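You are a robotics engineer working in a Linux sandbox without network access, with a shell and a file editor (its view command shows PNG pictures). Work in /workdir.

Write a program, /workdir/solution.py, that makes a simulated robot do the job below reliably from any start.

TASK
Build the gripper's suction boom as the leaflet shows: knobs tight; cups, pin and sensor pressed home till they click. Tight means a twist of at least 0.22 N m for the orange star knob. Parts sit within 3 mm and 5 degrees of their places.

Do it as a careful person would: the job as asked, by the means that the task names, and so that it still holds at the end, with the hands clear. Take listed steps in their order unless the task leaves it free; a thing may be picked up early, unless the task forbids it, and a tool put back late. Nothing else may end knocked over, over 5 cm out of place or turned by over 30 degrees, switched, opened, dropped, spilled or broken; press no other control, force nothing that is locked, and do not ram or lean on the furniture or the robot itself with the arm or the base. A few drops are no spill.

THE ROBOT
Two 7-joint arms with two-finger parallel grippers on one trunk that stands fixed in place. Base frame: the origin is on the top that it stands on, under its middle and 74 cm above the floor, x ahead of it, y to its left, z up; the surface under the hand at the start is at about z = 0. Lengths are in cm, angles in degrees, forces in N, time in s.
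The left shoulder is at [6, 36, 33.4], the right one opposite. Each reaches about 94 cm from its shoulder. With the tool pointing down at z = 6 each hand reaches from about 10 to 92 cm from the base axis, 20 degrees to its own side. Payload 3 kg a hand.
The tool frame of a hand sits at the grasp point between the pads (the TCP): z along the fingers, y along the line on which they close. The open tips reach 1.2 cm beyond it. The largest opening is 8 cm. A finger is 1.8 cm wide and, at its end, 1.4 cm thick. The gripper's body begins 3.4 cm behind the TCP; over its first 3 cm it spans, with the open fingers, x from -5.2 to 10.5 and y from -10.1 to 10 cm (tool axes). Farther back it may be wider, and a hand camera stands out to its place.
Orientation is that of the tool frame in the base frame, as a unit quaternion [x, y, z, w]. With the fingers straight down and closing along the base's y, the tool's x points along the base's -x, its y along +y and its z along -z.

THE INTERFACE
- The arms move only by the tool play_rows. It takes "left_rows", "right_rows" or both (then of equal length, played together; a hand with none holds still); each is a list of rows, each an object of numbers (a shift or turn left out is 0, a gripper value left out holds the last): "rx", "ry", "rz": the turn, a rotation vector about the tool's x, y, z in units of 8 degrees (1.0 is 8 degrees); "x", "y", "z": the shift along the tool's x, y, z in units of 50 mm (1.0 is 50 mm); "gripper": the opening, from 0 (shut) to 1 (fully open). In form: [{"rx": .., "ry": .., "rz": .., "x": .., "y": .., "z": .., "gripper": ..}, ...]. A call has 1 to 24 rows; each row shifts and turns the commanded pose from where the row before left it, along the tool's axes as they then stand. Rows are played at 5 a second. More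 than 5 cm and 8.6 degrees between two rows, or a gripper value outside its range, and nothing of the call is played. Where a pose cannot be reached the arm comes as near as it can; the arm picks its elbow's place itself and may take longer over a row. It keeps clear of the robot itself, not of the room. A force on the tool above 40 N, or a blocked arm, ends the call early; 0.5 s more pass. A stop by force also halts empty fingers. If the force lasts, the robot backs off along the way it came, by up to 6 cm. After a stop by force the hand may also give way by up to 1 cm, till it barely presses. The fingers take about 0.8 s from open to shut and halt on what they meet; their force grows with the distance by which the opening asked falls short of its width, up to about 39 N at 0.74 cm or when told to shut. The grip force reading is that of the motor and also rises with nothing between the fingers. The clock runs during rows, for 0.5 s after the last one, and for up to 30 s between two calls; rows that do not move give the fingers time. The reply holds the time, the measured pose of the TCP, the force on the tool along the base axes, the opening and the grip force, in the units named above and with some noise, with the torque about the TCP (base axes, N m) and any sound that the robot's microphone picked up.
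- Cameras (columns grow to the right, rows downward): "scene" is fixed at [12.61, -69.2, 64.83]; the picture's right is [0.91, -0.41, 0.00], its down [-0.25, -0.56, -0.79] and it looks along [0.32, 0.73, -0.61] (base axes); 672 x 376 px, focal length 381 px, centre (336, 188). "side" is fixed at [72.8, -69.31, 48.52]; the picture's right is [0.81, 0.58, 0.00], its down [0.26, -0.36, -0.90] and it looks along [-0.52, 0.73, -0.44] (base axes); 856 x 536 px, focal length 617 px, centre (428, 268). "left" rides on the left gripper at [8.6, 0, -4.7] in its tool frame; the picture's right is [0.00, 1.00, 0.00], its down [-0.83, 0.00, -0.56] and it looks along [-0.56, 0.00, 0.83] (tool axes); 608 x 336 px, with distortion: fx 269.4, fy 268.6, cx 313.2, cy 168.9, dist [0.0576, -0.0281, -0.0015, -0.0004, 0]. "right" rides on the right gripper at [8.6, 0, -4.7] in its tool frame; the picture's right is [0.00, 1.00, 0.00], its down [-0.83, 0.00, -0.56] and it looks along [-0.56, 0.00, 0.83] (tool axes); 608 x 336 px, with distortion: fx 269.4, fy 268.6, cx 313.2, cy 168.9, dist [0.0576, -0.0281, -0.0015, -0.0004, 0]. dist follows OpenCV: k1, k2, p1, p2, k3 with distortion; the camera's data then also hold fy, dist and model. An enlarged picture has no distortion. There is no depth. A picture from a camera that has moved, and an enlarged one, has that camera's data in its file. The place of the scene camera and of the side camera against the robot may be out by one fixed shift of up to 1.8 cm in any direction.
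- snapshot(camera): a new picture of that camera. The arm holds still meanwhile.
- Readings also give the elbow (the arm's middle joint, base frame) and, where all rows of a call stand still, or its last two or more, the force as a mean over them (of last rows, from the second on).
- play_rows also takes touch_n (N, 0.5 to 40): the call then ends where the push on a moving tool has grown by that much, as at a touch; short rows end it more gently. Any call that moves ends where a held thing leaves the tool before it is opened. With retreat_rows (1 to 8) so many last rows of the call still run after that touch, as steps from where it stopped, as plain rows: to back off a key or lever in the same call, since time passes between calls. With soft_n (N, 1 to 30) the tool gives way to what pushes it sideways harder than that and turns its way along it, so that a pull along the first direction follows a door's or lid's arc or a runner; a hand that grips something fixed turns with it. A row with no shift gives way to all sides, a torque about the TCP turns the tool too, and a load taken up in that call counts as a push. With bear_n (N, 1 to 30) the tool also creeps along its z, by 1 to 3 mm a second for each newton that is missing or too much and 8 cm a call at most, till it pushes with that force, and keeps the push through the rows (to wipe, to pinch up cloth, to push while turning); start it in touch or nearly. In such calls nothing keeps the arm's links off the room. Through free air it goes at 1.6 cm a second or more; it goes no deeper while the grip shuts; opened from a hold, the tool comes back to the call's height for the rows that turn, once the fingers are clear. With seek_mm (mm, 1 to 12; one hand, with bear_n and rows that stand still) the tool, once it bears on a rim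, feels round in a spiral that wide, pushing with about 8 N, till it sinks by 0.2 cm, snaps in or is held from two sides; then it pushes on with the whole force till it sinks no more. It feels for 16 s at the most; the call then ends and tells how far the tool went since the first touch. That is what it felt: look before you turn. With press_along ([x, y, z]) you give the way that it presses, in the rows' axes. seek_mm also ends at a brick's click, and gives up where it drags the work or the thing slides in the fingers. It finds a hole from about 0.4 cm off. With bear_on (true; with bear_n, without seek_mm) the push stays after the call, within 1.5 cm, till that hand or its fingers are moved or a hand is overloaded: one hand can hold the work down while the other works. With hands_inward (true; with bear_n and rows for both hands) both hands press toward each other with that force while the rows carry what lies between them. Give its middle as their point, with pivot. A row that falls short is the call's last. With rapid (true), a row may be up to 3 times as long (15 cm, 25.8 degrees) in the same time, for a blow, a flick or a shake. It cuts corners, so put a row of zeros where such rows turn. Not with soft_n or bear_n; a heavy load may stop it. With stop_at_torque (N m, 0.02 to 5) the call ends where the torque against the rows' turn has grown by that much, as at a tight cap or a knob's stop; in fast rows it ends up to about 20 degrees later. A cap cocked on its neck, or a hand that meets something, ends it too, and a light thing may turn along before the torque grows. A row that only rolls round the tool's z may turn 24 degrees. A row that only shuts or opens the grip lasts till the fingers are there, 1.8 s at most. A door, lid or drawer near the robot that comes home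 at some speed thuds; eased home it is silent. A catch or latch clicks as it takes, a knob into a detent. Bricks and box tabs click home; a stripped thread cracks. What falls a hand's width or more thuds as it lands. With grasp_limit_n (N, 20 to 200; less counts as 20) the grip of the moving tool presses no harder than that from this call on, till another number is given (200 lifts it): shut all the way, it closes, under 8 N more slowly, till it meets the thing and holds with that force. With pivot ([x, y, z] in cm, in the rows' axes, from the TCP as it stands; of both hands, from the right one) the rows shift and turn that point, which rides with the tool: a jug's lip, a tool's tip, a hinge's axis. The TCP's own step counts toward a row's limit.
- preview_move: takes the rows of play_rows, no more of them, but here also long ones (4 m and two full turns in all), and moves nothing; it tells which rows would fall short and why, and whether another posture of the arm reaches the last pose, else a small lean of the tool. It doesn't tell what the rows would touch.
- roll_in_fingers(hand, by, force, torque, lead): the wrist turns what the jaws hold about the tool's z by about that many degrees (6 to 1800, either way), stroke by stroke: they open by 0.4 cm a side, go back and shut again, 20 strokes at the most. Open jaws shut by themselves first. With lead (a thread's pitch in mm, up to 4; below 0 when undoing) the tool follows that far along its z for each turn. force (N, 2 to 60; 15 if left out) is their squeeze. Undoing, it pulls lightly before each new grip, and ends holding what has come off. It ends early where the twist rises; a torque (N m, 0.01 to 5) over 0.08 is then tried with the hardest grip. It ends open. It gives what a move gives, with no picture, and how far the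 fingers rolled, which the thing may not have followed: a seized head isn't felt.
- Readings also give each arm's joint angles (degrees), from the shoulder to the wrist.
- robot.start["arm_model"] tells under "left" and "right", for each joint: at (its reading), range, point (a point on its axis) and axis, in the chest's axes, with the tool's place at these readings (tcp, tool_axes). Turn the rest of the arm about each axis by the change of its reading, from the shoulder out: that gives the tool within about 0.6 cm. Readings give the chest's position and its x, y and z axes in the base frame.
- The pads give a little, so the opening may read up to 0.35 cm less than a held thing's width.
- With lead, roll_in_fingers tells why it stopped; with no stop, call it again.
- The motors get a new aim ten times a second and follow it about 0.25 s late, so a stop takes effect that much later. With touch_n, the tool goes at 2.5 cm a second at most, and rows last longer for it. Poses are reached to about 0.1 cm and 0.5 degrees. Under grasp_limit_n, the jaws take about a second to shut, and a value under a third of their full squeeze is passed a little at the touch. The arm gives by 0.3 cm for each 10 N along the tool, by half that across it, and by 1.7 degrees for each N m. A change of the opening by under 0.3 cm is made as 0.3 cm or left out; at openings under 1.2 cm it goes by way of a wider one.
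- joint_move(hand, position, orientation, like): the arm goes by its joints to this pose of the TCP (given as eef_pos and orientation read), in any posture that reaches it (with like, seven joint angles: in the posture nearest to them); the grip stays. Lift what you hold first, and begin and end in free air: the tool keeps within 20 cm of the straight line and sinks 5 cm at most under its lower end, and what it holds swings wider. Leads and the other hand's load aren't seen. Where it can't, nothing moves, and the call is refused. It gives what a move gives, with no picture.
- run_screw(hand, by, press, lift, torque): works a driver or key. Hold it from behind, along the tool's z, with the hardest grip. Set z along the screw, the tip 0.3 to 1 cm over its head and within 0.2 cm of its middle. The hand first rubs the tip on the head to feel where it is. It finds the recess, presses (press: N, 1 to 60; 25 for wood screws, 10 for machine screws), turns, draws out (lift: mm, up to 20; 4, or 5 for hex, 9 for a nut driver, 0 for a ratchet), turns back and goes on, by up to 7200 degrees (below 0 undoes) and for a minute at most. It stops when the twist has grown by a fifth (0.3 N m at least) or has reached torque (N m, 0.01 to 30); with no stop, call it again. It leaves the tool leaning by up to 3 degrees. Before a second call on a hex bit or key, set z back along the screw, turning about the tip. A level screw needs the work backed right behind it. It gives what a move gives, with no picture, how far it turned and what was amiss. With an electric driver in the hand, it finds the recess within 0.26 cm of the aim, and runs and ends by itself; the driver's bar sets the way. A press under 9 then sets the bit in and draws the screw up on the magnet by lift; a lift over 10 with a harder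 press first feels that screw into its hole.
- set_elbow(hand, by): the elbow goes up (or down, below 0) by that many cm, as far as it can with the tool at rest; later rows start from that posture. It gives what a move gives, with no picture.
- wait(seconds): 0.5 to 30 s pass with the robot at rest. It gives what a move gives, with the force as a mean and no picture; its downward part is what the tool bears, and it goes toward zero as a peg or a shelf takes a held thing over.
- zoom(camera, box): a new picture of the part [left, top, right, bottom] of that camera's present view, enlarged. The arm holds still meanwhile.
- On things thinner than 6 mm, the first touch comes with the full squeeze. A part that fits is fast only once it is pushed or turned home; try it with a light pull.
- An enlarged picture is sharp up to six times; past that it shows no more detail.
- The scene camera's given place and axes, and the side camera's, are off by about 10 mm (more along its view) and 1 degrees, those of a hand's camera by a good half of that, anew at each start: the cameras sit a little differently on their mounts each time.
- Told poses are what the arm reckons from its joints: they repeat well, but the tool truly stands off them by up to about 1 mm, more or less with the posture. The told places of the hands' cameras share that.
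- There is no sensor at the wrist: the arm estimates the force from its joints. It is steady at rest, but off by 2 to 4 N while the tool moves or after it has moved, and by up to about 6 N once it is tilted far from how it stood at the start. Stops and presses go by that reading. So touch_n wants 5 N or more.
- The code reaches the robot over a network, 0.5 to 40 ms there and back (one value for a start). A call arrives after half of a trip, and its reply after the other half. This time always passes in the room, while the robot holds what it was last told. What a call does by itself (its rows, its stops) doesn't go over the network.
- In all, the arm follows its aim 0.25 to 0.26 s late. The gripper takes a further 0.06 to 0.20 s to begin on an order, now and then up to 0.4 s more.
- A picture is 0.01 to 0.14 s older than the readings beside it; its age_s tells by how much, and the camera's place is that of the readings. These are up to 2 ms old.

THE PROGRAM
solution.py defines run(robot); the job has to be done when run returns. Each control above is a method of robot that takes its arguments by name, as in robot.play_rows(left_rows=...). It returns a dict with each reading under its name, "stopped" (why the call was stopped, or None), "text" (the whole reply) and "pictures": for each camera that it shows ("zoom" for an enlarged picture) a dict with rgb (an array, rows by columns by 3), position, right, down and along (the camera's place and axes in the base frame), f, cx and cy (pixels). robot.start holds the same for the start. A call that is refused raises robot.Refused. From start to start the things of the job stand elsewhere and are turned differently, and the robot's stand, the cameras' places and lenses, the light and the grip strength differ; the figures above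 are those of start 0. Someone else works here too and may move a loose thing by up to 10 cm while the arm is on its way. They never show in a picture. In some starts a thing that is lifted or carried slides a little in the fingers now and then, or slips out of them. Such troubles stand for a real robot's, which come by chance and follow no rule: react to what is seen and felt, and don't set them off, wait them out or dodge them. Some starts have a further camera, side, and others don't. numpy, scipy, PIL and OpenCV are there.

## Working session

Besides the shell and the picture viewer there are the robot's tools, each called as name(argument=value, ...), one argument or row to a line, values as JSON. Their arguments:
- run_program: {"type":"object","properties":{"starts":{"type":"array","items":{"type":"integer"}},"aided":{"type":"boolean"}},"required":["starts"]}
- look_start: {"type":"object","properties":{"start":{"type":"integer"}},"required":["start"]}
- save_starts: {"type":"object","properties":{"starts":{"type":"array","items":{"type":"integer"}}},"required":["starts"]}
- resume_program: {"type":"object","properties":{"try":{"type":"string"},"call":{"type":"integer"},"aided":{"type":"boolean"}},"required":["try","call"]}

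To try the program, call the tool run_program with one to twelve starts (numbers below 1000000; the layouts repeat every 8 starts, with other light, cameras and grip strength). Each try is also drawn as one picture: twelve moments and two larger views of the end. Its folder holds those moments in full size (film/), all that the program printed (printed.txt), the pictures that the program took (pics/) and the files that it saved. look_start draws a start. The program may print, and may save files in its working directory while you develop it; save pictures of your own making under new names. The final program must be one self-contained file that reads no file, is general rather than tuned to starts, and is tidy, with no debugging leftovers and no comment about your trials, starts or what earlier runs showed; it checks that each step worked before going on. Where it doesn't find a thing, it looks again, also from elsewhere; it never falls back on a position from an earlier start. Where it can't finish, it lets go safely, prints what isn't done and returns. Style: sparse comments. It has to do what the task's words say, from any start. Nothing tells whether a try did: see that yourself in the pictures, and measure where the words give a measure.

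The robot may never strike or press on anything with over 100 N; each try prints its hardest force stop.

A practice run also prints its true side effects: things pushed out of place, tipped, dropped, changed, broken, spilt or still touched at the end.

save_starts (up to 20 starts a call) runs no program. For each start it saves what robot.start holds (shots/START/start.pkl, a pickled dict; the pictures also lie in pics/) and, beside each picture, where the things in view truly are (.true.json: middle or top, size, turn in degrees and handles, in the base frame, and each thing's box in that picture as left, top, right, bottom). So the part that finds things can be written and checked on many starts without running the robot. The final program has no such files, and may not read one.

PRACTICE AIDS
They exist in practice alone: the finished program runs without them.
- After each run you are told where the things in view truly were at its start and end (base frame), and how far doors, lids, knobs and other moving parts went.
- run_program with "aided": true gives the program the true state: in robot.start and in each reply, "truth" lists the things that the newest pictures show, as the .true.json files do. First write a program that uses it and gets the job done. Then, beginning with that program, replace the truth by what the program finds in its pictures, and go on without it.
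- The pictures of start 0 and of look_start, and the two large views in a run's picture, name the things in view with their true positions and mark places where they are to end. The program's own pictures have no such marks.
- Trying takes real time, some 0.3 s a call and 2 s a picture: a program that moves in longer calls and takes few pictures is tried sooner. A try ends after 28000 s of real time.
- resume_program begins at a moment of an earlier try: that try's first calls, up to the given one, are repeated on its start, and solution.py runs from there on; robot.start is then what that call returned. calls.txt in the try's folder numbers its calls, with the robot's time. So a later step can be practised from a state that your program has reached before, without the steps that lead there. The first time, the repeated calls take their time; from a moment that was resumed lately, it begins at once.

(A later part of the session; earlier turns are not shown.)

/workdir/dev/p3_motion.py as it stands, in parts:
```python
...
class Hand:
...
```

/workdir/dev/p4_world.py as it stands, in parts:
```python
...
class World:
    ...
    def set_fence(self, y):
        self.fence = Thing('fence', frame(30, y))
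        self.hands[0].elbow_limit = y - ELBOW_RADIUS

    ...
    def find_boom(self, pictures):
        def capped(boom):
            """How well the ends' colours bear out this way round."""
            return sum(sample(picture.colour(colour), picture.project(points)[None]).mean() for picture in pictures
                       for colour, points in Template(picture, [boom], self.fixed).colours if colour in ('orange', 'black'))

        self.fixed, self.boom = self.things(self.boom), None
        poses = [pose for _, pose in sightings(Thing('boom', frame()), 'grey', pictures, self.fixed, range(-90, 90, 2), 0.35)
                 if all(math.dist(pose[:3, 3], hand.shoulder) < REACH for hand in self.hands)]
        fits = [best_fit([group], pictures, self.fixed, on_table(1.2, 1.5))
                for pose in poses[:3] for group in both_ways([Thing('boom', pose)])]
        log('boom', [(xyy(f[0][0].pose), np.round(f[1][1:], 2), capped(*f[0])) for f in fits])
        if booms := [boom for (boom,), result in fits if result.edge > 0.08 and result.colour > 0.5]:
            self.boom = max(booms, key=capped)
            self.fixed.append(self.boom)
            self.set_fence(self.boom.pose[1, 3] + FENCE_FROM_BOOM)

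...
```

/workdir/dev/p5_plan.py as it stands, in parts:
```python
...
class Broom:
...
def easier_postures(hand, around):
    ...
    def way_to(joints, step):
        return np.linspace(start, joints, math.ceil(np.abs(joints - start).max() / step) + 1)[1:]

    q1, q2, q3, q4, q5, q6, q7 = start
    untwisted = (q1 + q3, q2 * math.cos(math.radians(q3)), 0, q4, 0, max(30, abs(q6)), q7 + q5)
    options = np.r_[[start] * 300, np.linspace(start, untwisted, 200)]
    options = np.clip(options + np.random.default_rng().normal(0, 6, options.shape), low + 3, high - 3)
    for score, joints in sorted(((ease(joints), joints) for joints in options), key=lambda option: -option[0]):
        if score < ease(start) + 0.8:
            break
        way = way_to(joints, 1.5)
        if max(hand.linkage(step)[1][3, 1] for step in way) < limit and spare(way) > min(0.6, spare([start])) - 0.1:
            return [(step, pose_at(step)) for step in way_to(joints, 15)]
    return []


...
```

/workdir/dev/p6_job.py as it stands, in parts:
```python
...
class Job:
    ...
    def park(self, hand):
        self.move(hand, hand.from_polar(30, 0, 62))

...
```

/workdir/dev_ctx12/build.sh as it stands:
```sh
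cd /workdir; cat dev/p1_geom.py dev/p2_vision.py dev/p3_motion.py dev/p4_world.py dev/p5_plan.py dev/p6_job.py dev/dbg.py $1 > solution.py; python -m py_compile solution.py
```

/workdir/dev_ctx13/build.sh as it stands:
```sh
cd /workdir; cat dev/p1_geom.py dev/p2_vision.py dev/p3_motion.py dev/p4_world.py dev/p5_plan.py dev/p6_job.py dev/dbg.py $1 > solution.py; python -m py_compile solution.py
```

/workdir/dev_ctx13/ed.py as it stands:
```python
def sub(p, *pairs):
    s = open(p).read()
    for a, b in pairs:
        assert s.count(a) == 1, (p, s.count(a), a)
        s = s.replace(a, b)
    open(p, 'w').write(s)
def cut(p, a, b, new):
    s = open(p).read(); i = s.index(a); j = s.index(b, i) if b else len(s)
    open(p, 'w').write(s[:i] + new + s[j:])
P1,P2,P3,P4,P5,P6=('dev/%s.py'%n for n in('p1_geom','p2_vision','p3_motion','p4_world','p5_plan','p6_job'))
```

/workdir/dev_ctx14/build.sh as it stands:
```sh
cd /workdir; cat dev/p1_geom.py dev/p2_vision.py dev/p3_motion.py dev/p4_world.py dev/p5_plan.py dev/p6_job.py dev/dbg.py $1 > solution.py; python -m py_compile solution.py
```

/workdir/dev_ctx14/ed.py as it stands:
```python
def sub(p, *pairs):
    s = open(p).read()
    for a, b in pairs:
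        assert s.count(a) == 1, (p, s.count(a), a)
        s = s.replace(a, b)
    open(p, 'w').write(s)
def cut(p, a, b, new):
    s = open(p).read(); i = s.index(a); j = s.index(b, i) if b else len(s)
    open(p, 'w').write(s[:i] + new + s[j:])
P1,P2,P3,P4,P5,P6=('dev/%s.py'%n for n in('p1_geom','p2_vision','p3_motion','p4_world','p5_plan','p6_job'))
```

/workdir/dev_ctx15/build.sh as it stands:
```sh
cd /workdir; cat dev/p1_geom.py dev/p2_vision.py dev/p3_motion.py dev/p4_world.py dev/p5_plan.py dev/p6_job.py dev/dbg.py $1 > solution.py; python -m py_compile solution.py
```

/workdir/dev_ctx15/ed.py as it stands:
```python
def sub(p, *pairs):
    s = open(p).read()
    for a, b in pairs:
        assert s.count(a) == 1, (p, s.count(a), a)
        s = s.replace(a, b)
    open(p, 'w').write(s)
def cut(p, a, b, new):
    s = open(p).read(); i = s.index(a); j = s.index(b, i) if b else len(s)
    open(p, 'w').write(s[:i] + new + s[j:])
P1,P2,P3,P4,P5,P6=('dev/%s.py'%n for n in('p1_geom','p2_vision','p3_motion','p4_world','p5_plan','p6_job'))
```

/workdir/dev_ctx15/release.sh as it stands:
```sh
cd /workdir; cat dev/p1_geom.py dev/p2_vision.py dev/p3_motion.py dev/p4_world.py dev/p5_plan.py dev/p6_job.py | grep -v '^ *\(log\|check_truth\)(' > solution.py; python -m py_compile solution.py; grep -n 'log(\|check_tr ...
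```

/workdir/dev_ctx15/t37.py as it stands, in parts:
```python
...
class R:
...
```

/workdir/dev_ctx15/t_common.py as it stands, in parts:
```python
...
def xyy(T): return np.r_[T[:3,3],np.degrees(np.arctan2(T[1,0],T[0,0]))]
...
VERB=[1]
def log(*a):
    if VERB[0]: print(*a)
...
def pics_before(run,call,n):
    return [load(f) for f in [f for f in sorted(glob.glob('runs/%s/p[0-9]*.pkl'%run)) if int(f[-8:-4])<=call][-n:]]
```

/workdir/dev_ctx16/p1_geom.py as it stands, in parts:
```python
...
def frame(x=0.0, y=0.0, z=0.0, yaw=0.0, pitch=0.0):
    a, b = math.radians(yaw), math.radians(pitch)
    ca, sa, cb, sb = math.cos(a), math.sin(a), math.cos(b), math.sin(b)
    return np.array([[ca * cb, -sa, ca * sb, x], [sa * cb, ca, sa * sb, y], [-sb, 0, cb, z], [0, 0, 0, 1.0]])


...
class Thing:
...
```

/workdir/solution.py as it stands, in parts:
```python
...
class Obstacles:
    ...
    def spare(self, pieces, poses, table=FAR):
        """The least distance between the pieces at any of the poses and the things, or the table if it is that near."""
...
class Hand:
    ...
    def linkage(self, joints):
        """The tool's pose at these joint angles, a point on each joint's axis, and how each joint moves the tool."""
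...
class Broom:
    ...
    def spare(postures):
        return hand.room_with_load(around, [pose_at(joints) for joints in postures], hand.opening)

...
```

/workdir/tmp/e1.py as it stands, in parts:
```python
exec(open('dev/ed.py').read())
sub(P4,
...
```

```bash
cd /workdir && cat > tmp/e2.py <<'EOF'
exec(open('dev/ed.py').read())
cut(P4, "        if booms := [boom for (boom,), result in fits", "            self.fixed.append(self.boom)",
'''        if fits := [(boom, result) for (boom,), result in fits if result.edge > 0.08 and result.colour > 0.5]:
            self.boom, _ = max(fits, key=lambda item: capped(item[0]) + 10 * item[1].edge)
''')
EOF
python tmp/e2.py; cat > dev/t53.py <<'EOF'
__name__='x'
exec(open('dev/t37.py').read())
VERB[0]=0
for d in sorted(glob.glob('runs/05[0-7]_*'))[int(sys.argv[1])::2]:
    try: L=open(d+'/log.txt').read().split('\n')
    except Exception: continue
    b=[l for l in L if ' boom [' in l]
    cal=[l for l in L if ' CAL ' in l]
    if not b or not cal: continue
    pics=pics_before(d[5:],int(b[0].split()[0]),8)
    if len(pics)<8: continue
    w=World([Hand(R(),'left'),Hand(R(),'right')]); w.find_boom(pics)
    print(d,w.boom and xyy(w.boom.pose).round(1),re.findall(r'\[([^\]]*)\]',cal[-1])[-1],flush=True)
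EOF
(python dev/t53.py 0 > tmp/a0.txt & python dev/t53.py 1 > tmp/a1.txt; wait); cat tmp/a0.txt tmp/a1.txt | sort
```

```text
runs/050_start86 [29.8 -7.8  0.   0.6] 29.98 -6.98  0.   -0.01  0.  
runs/050_start87 [30.   3.1  0.  -0.2] 29.99  2.96  0.   -0.02  0.  
runs/050_start88 [30.5  2.6  0.   0.1] 29.96  2.97  0.    0.01  0.  
runs/050_start89 [25.4 17.9  0.   0.2] 25.01 17.99  0.    0.03  0.  
runs/050_start90 [29.9  3.4 -0.  -0.2] 30.03  2.98 -0.   -0.02  0.  
runs/050_start91 [29.5 12.7  0.   0.1] 29.99 12.95  0.   -0.08  0.  
runs/050_start92 [30.2  8.4  0.   1. ] 30.02  8.02  0.    0.03  0.  
runs/050_start93 [29.8 -7.5  0.  -0.8] 29.99 -7.01  0.   -0.01  0.  
runs/052_start93 [29.8 -7.5  0.  -0.8] 29.99 -7.    0.   -0.    0.  
runs/053_start100 [29.4  8.3  0.   0.3] 30.    8.03  0.    0.07  0.  
runs/053_start101 [30.7 -7.4  0.   0.6] 30.   -6.98  0.   -0.01  0.  
runs/053_start102 [30.7 -6.9  0.  -0. ] 30.   -7.01  0.   -0.02  0.  
runs/053_start103 [29.6  2.7  0.   0.1] 30.    3.02  0.    0.01  0.  
runs/053_start104 [29.8  2.4  0.  -0.6] 30.04  3.12  0.    0.14  0.  
runs/053_start105 [25.4 17.9  0.   0. ] 25.02 18.    0.    0.03  0.  
runs/053_start94 [30.1 -6.9  0.   0.1] 29.99 -7.03  0.   -0.01  0.  
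runs/053_start95 [30.8  3.   0.  -0.5] 29.96  2.94  0.   -0.06  0.  
runs/053_start96 [29.9  3.3 -0.   0.8] 30.02  2.96 -0.   -0.01  0.  
runs/053_start97 [24.8 18.   0.  -0.6] 25.   18.02  0.    0.08  0.  
runs/053_start98 [30.   3.8  0.   0. ] 30.03  2.92  0.   -0.04  0.  
runs/053_start99 [30.  13.4 -0.  -0.2] 30.01 13.01 -0.    0.06  0.  
runs/055_start102 [30.7 -6.9  0.  -0.1] 30.   -7.01  0.   -0.05  0.  
runs/055_start103 [29.5  2.7  0.   0.1] 30.    3.02  0.    0.01  0.  
runs/057_start107 [29.4 12.9  0.   0.1] 29.96 12.99  0.   -0.02  0.  
runs/057_start117 [30.7 -6.8  0.  -0.3] 29.97 -7.05  0.   -0.05  0.  
```

```bash
cd /workdir && cat > dev/x18.py <<'EOF'

def _run(robot):
    job = Job(robot); job.world.set_fence(57)
    job.world.fixed.append(Thing('boom', frame(30, -7)))
    try:
        job.park(job.hands[0])
    except Exception:
        log(traceback.format_exc())
    log('PARKED', job.hands[0].joints)
EOF
sh dev/build.sh "dev/x16.py dev/x18.py"; sed -n 366,383p runs/057_start117/calls.txt | cut -c1-120
```

```text
366 452.0 s play_rows
367 452.0 s zoom
368 452.4 s zoom
369 464.2 s joint_move
370 465.1 s joint_move
371 465.9 s joint_move
372 466.9 s joint_move
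373 467.7 s joint_move
374 468.8 s joint_move
375 469.6 s joint_move
376 470.5 s joint_move
377 470.6 s preview_move
378 477.5 s play_rows
379 478.3 s play_rows
380 483.4 s play_rows
381 493.5 s preview_move
382 493.6 s preview_move
383 493.6 s preview_move
```

resume_program(
  try="057_start117",
  call=376,
)

```text
start 117: the program ran to its end; ended at 499 s after 22 calls; force stops 0; side effects: none; picture: runs/058_start117/film.png
truly, at the start (base frame, cm): black cup arm middle [17.7, 21.8, 3.7], turned -59.0 degrees; yellow stem spring middle [39.2, 21.0, 1.7], turned -70.0 degrees; black cup arm middle [30.6, 22.5, 3.7], turned -90.0 degrees; yellow stem spring middle [45.6, 18.6, 1.7], turned -88.0 degrees; black cup arm middle [35.7, 40.3, 3.7], turned -96.0 degrees; yellow stem spring middle [32.1, 34.8, 1.7], turned -59.0 degrees; red locator block middle [28.1, -38.5, 1.5], turned -96.0 degrees; blue bellows cup middle [43.0, -29.0, 2.9], turned -90.0 degrees; blue bellows cup middle [43.0, -37.0, 2.9], turned -90.0 degrees; blue bellows cup middle [43.0, -45.0, 2.9], turned -90.0 degrees; tall locating pin middle [26.0, -47.0, 5.6], turned -90.0 degrees; orange-tipped sensor middle [32.0, -47.0, 4.6], turned -90.0 degrees; orange star knob middle [41.5, 12.4, 1.2], turned -113.0 degrees; orange star knob middle [37.1, -4.5, 1.2], turned -93.0 degrees; orange star knob middle [43.2, 2.2, 1.2], turned -56.0 degrees; orange star knob middle [43.5, -9.4, 1.2], turned -110.0 degrees
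truly, at the end (base frame, cm): black cup arm middle [32.3, -23.5, 8.9], turned -90.0 degrees; yellow stem spring middle [39.2, 21.0, 1.7], turned -70.0 degrees; black cup arm middle [27.7, -12.5, 8.9], turned 90.0 degrees; yellow stem spring middle [45.6, 18.6, 1.7], turned -88.0 degrees; black cup arm middle [32.3, 9.5, 8.9], turned -90.0 degrees; yellow stem spring middle [32.1, 34.8, 1.7], turned -59.0 degrees; red locator block middle [30.8, -38.1, 1.5], turned -96.0 degrees; blue bellows cup middle [43.0, -29.0, 2.9], turned -90.0 degrees; blue bellows cup middle [43.0, -37.0, 2.9], turned -90.0 degrees; blue bellows cup middle [43.0, -45.0, 2.9], turned -90.0 degrees; tall locating pin middle [26.0, -47.0, 5.6], turned -90.0 degrees; orange-tipped sensor middle [32.0, -47.0, 4.6], turned -90.0 degrees; orange star knob middle [41.5, 12.4, 1.2], turned -113.0 degrees; orange star knob middle [17.8, 7.0, 1.2], turned -102.0 degrees; orange star knob middle [43.2, 2.2, 1.2], turned -56.0 degrees; orange star knob middle [43.5, -9.4, 1.2], turned -110.0 degrees
```

```bash
cd /workdir && cut -c1-190 runs/058_start117/log.txt
```

```text
4 473    l 0 JM [29.79, -31.31, 13.86] yaw 90 lean 48 F [0.0, -2.1, 0.7] Tz -0.14 op 0.2 0.0 E [22 13 50] sw 15 q3 6  
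5 473    l 0 JM [29.76, -31.31, 13.84] yaw 90 lean 48 F [0.1, -1.5, 0.6] Tz -0.18 op 0.2 0.1 E [23 14 50] sw 18 q3 11  
6 474    l 0 JM [29.79, -31.31, 13.84] yaw 90 lean 48 F [0.1, -1.4, 0.3] Tz -0.14 op 0.2 0.1 E [24 14 50] sw 20 q3 15  
7 475    l 0 JM [29.77, -31.32, 13.86] yaw 90 lean 48 F [0.8, -1.7, 1.6] Tz -0.03 op 0.2 0.0 E [24 15 50] sw 22 q3 19  
8 476    l 0 JM [29.77, -31.3, 13.84] yaw 90 lean 48 F [1.2, -2.7, 0.9] Tz -0.22 op 0.2 0.1 E [24 15 50] sw 23 q3 21  
9 477    l 0 JM [29.76, -31.29, 13.81] yaw 90 lean 48 F [0.1, -1.4, 0.9] Tz -0.27 op 0.2 0.1 E [25 16 50] sw 24 q3 25  
10 478    l 0 JM [29.79, -31.3, 13.84] yaw 90 lean 48 F [0.8, -1.7, 1.3] Tz -0.32 op 0.2 0.0 E [25 16 50] sw 25 q3 27  
11 479    l 0 JM [29.79, -31.3, 13.84] yaw 90 lean 48 F [0.8, -2.0, 1.9] Tz -0.31 op 0.2 0.0 E [25 16 50] sw 25 q3 30  
11 479 SWING 8 [  57.   44.    1.  102.  -68.  -25. -137.] [  36.   46.   33.  114.  -15.  -16. -202.]
12 481    l 8  [37.62, -21.86, 20.1] yaw 119 lean 42 F [0.8, -1.9, 0.6] Tz -0.32 op 0.2 0.0 E [25 24 58] sw 21 q3 41  
13 482    l 0 JM [37.62, -21.88, 20.1] yaw 119 lean 42 F [0.7, -1.9, 0.6] Tz -0.31 op 0.2 0.1 E [25 24 58] sw 21 q3 41  
13 482 SWING 1 [  18.   30.   41.  127.  -15.   -8. -171.] [  18.   30.   42.  127.   -6.   -8. -179.]
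14 484    l 5  [40.65, -16.91, 23.21] yaw 136 lean 39 F [-0.9, -2.8, 0.6] Tz -0.09 op 0.2 0.0 E [22 28 61] sw 18 q3 50  
15 485    l 0 JM [40.65, -16.92, 23.21] yaw 136 lean 39 F [-0.9, -2.8, 0.6] Tz -0.09 op 0.2 0.0 E [22 28 61] sw 18 q3 50  
16 486    l 0 JM [40.66, -16.92, 23.21] yaw 136 lean 39 F [-0.1, -2.2, 0.5] Tz -0.31 op 0.2 0.1 E [22 28 61] sw 16 q3 50  
17 487    l 0 JM [40.64, -16.92, 23.21] yaw 136 lean 39 F [0.7, 0.0, 0.2] Tz -0.45 op 0.2 0.0 E [21 27 61] sw 14 q3 49  
18 488    l 0 JM [40.66, -16.92, 23.2] yaw 136 lean 39 F [2.2, -1.6, 0.1] Tz -0.41 op 0.2 0.0 E [20 27 61] sw 12 q3 48  
19 489    l 0 JM [40.68, -16.92, 23.22] yaw 136 lean 39 F [0.7, -2.5, 0.9] Tz -0.21 op 0.2 0.1 E [20 26 61] sw 10 q3 45  
20 490    l 0 JM [40.63, -16.94, 23.21] yaw 136 lean 39 F [0.7, -1.4, 0.8] Tz -0.33 op 0.2 0.1 E [19 26 62] sw 8 q3 42  
20 490 SWING 6 [   5.   22.   51.  132.   -4.   -2. -165.] [  24.   17.   38.  128.   47.    2. -207.]
21 495    l 24  [46.03, 18.98, 46.33] yaw -87 lean 16 F [-0.8, 0.0, -0.4] Tz -0.1 op 0.2 0.1 E [-5 31 64] sw -16 q3 22  
22 499    l 17  [35.96, 35.97, 62.04] yaw -0 lean 0 F [-1.7, -1.8, -1.2] Tz -0.1 op 0.2 0.0 E [-5 25 62] sw -24 q3 18  
22 499 PARKED [-35.  -41.6  17.9 110.   12.5 109.8 -17.2]
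22 499 END 2.812686421
```

resume_program(
  try="057_start117",
  call=380,
)

```text
start 117: the program ran to its end; ended at 501 s after 15 calls; force stops 0; side effects: none; picture: runs/059_start117/film.png
truly, at the start (base frame, cm): black cup arm middle [17.7, 21.8, 3.7], turned -59.0 degrees; yellow stem spring middle [39.2, 21.0, 1.7], turned -70.0 degrees; black cup arm middle [30.6, 22.5, 3.7], turned -90.0 degrees; yellow stem spring middle [45.6, 18.6, 1.7], turned -88.0 degrees; black cup arm middle [35.7, 40.3, 3.7], turned -96.0 degrees; yellow stem spring middle [32.1, 34.8, 1.7], turned -59.0 degrees; red locator block middle [28.1, -38.5, 1.5], turned -96.0 degrees; blue bellows cup middle [43.0, -29.0, 2.9], turned -90.0 degrees; blue bellows cup middle [43.0, -37.0, 2.9], turned -90.0 degrees; blue bellows cup middle [43.0, -45.0, 2.9], turned -90.0 degrees; tall locating pin middle [26.0, -47.0, 5.6], turned -90.0 degrees; orange-tipped sensor middle [32.0, -47.0, 4.6], turned -90.0 degrees; orange star knob middle [41.5, 12.4, 1.2], turned -113.0 degrees; orange star knob middle [37.1, -4.5, 1.2], turned -93.0 degrees; orange star knob middle [43.2, 2.2, 1.2], turned -56.0 degrees; orange star knob middle [43.5, -9.4, 1.2], turned -110.0 degrees
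truly, at the end (base frame, cm): black cup arm middle [32.3, -23.5, 8.9], turned -90.0 degrees; yellow stem spring middle [39.2, 21.0, 1.7], turned -70.0 degrees; black cup arm middle [27.7, -12.5, 8.9], turned 90.0 degrees; yellow stem spring middle [45.6, 18.6, 1.7], turned -88.0 degrees; black cup arm middle [32.3, 9.5, 8.9], turned -90.0 degrees; yellow stem spring middle [32.1, 34.8, 1.7], turned -59.0 degrees; red locator block middle [30.8, -38.1, 1.5], turned -96.0 degrees; blue bellows cup middle [43.0, -29.0, 2.9], turned -90.0 degrees; blue bellows cup middle [43.0, -37.0, 2.9], turned -90.0 degrees; blue bellows cup middle [43.0, -45.0, 2.9], turned -90.0 degrees; tall locating pin middle [26.0, -47.0, 5.6], turned -90.0 degrees; orange-tipped sensor middle [32.0, -47.0, 4.6], turned -90.0 degrees; orange star knob middle [41.5, 12.4, 1.2], turned -113.0 degrees; orange star knob middle [17.8, 7.0, 1.2], turned -102.0 degrees; orange star knob middle [43.2, 2.2, 1.2], turned -56.0 degrees; orange star knob middle [43.5, -9.4, 1.2], turned -110.0 degrees
```

```bash
cd /workdir && cut -c1-190 runs/059_start117/log.txt
```

```text
2 0 SWING 0 [-81.  30. 120. 139. -30.  35. -89.] [-81.  30. 120. 139. -30.  35. -89.]
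3 0 SWING 0 [-81.  30. 120. 139. -30.  35. -89.] [-81.  30. 120. 139. -30.  35. -89.]
3 0 SWING 0 [-81.  30. 120. 139. -30.  35. -89.] [-81.  30. 120. 139. -30.  35. -89.]
3 0 LOOSEN [-81.2  30.1 120.  138.6 -30.1  35.  -88.6] [  39.95  -21.3     1.48  139.57   -0.8    45.49 -111.85]
4 485    l 0 JM [45.55, 2.56, 28.27] yaw -148 lean 17 F [0.0, -1.6, 2.1] Tz -0.09 op 0.2 0.1 E [17 43 63] sw 25 q3 107  
5 486    l 0 JM [44.15, 2.89, 22.73] yaw -150 lean 9 F [-2.6, -1.5, 1.7] Tz -0.05 op 0.2 0.1 E [18 39 63] sw 20 q3 94  
6 487    l 0 JM [43.33, 3.95, 19.48] yaw -151 lean 2 F [-1.6, -1.0, 2.2] Tz -0.19 op 0.2 0.1 E [18 36 64] sw 14 q3 81  
7 489    l 0 JM [43.35, 5.15, 18.62] yaw -152 lean 4 F [-2.8, -2.0, 0.8] Tz -0.27 op 0.2 0.0 E [16 32 64] sw 7 q3 66  
8 490    l 0 JM [43.81, 5.77, 20.0] yaw -152 lean 8 F [-2.1, -1.0, -1.5] Tz -0.23 op 0.2 0.1 E [13 31 65] sw 2 q3 52  
9 491    l 0 JM [44.21, 5.88, 23.24] yaw -152 lean 10 F [-2.5, -0.7, -0.5] Tz -0.16 op 0.2 0.0 E [10 31 65] sw -2 q3 40  
10 492    l 0 JM [44.1, 5.37, 27.71] yaw -152 lean 11 F [-3.2, 1.0, 0.3] Tz -0.2 op 0.2 0.1 E [ 7 32 66] sw -5 q3 28  
11 493    l 0 JM [43.44, 4.77, 32.67] yaw -154 lean 13 F [-0.2, -0.1, 1.1] Tz -0.14 op 0.2 0.0 E [ 4 35 66] sw -4 q3 14  
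12 494    l 0 JM [42.23, 4.31, 37.45] yaw -155 lean 16 F [-0.6, -1.0, 1.1] Tz -0.11 op 0.2 0.0 E [ 3 38 66] sw -1 q3 1  
14 499    l 24  [37.47, 34.08, 59.99] yaw -13 lean 1 F [-1.5, -1.8, 0.3] Tz -0.16 op 0.2 0.0 E [-7 35 63] sw -3 q3 3  
15 501    l 4  [35.95, 36.02, 61.99] yaw -0 lean 0 F [-1.6, -1.3, -0.9] Tz -0.28 op 0.2 0.0 E [-7 35 63] sw -3 q3 3  
15 501 PARKED [ -4.9 -38.4   2.7 110.9   1.6 107.2  -2.4]
15 501 END 1.10049117
```

```bash
cd /workdir && cat > tmp/e3.py <<'EOF'
exec(open('dev/ed.py').read())
sub(P5,('''        way = way_to(joints, 1.5)
        if max(hand.linkage(step)[1][3, 1] for step in way) < limit and spare(way) > min(0.6, spare([start])) - 0.1:
''','''        way = way_to(joints, 1.0)
        margin = min(0.4 + len(way) / 60, spare([start])) - 0.1
        if max(hand.linkage(step)[1][3, 1] for step in way) < limit and spare(way) > margin:
'''))
EOF
python tmp/e3.py; python dev/t51.py | grep -v SWING; sh dev/release.sh; python dev/unused.py; awk 'length>130' solution.py; sh dev/build.sh
```

```text
--- (36, 46, 33, 114, -15, -16, -202)
[-27. -40.  14. 110.  10. 109. -13.] 28 calls, worst 0.0 elbow y 34.8 3.3 s
--- (56, 44, 2, 102, -70, -24, -136)
[-33. -41.  17. 110.  12. 109. -16.] 17 calls, worst 0.0 elbow y 33.6 2.2 s
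--- (-81, 30, 120, 139, -30, 35, -89)
LOOSEN [-81.  30. 120. 139. -30.  35. -89.] [  33.875   -5.709    0.096  139.382    0.825   29.348 -111.69 ]
[ -5. -38.   3. 111.   2. 107.  -2.] 9 calls, worst 0.0 elbow y 47.0 0.3 s
--- (26, 17, 17, 102, -164, -33, 28)
LOOSEN [  26.   17.   17.  102. -164.  -33.   28.] [  38.686    4.206   -1.001  107.516    3.86    33.35  -136.301]
[  1. -38.  -1. 111.  -0. 107.   1.] 14 calls, worst 0.0 elbow y 39.0 0.5 s
unused in start_thread {'_height'}
unused in fault {'_pose', '_hand'}
```

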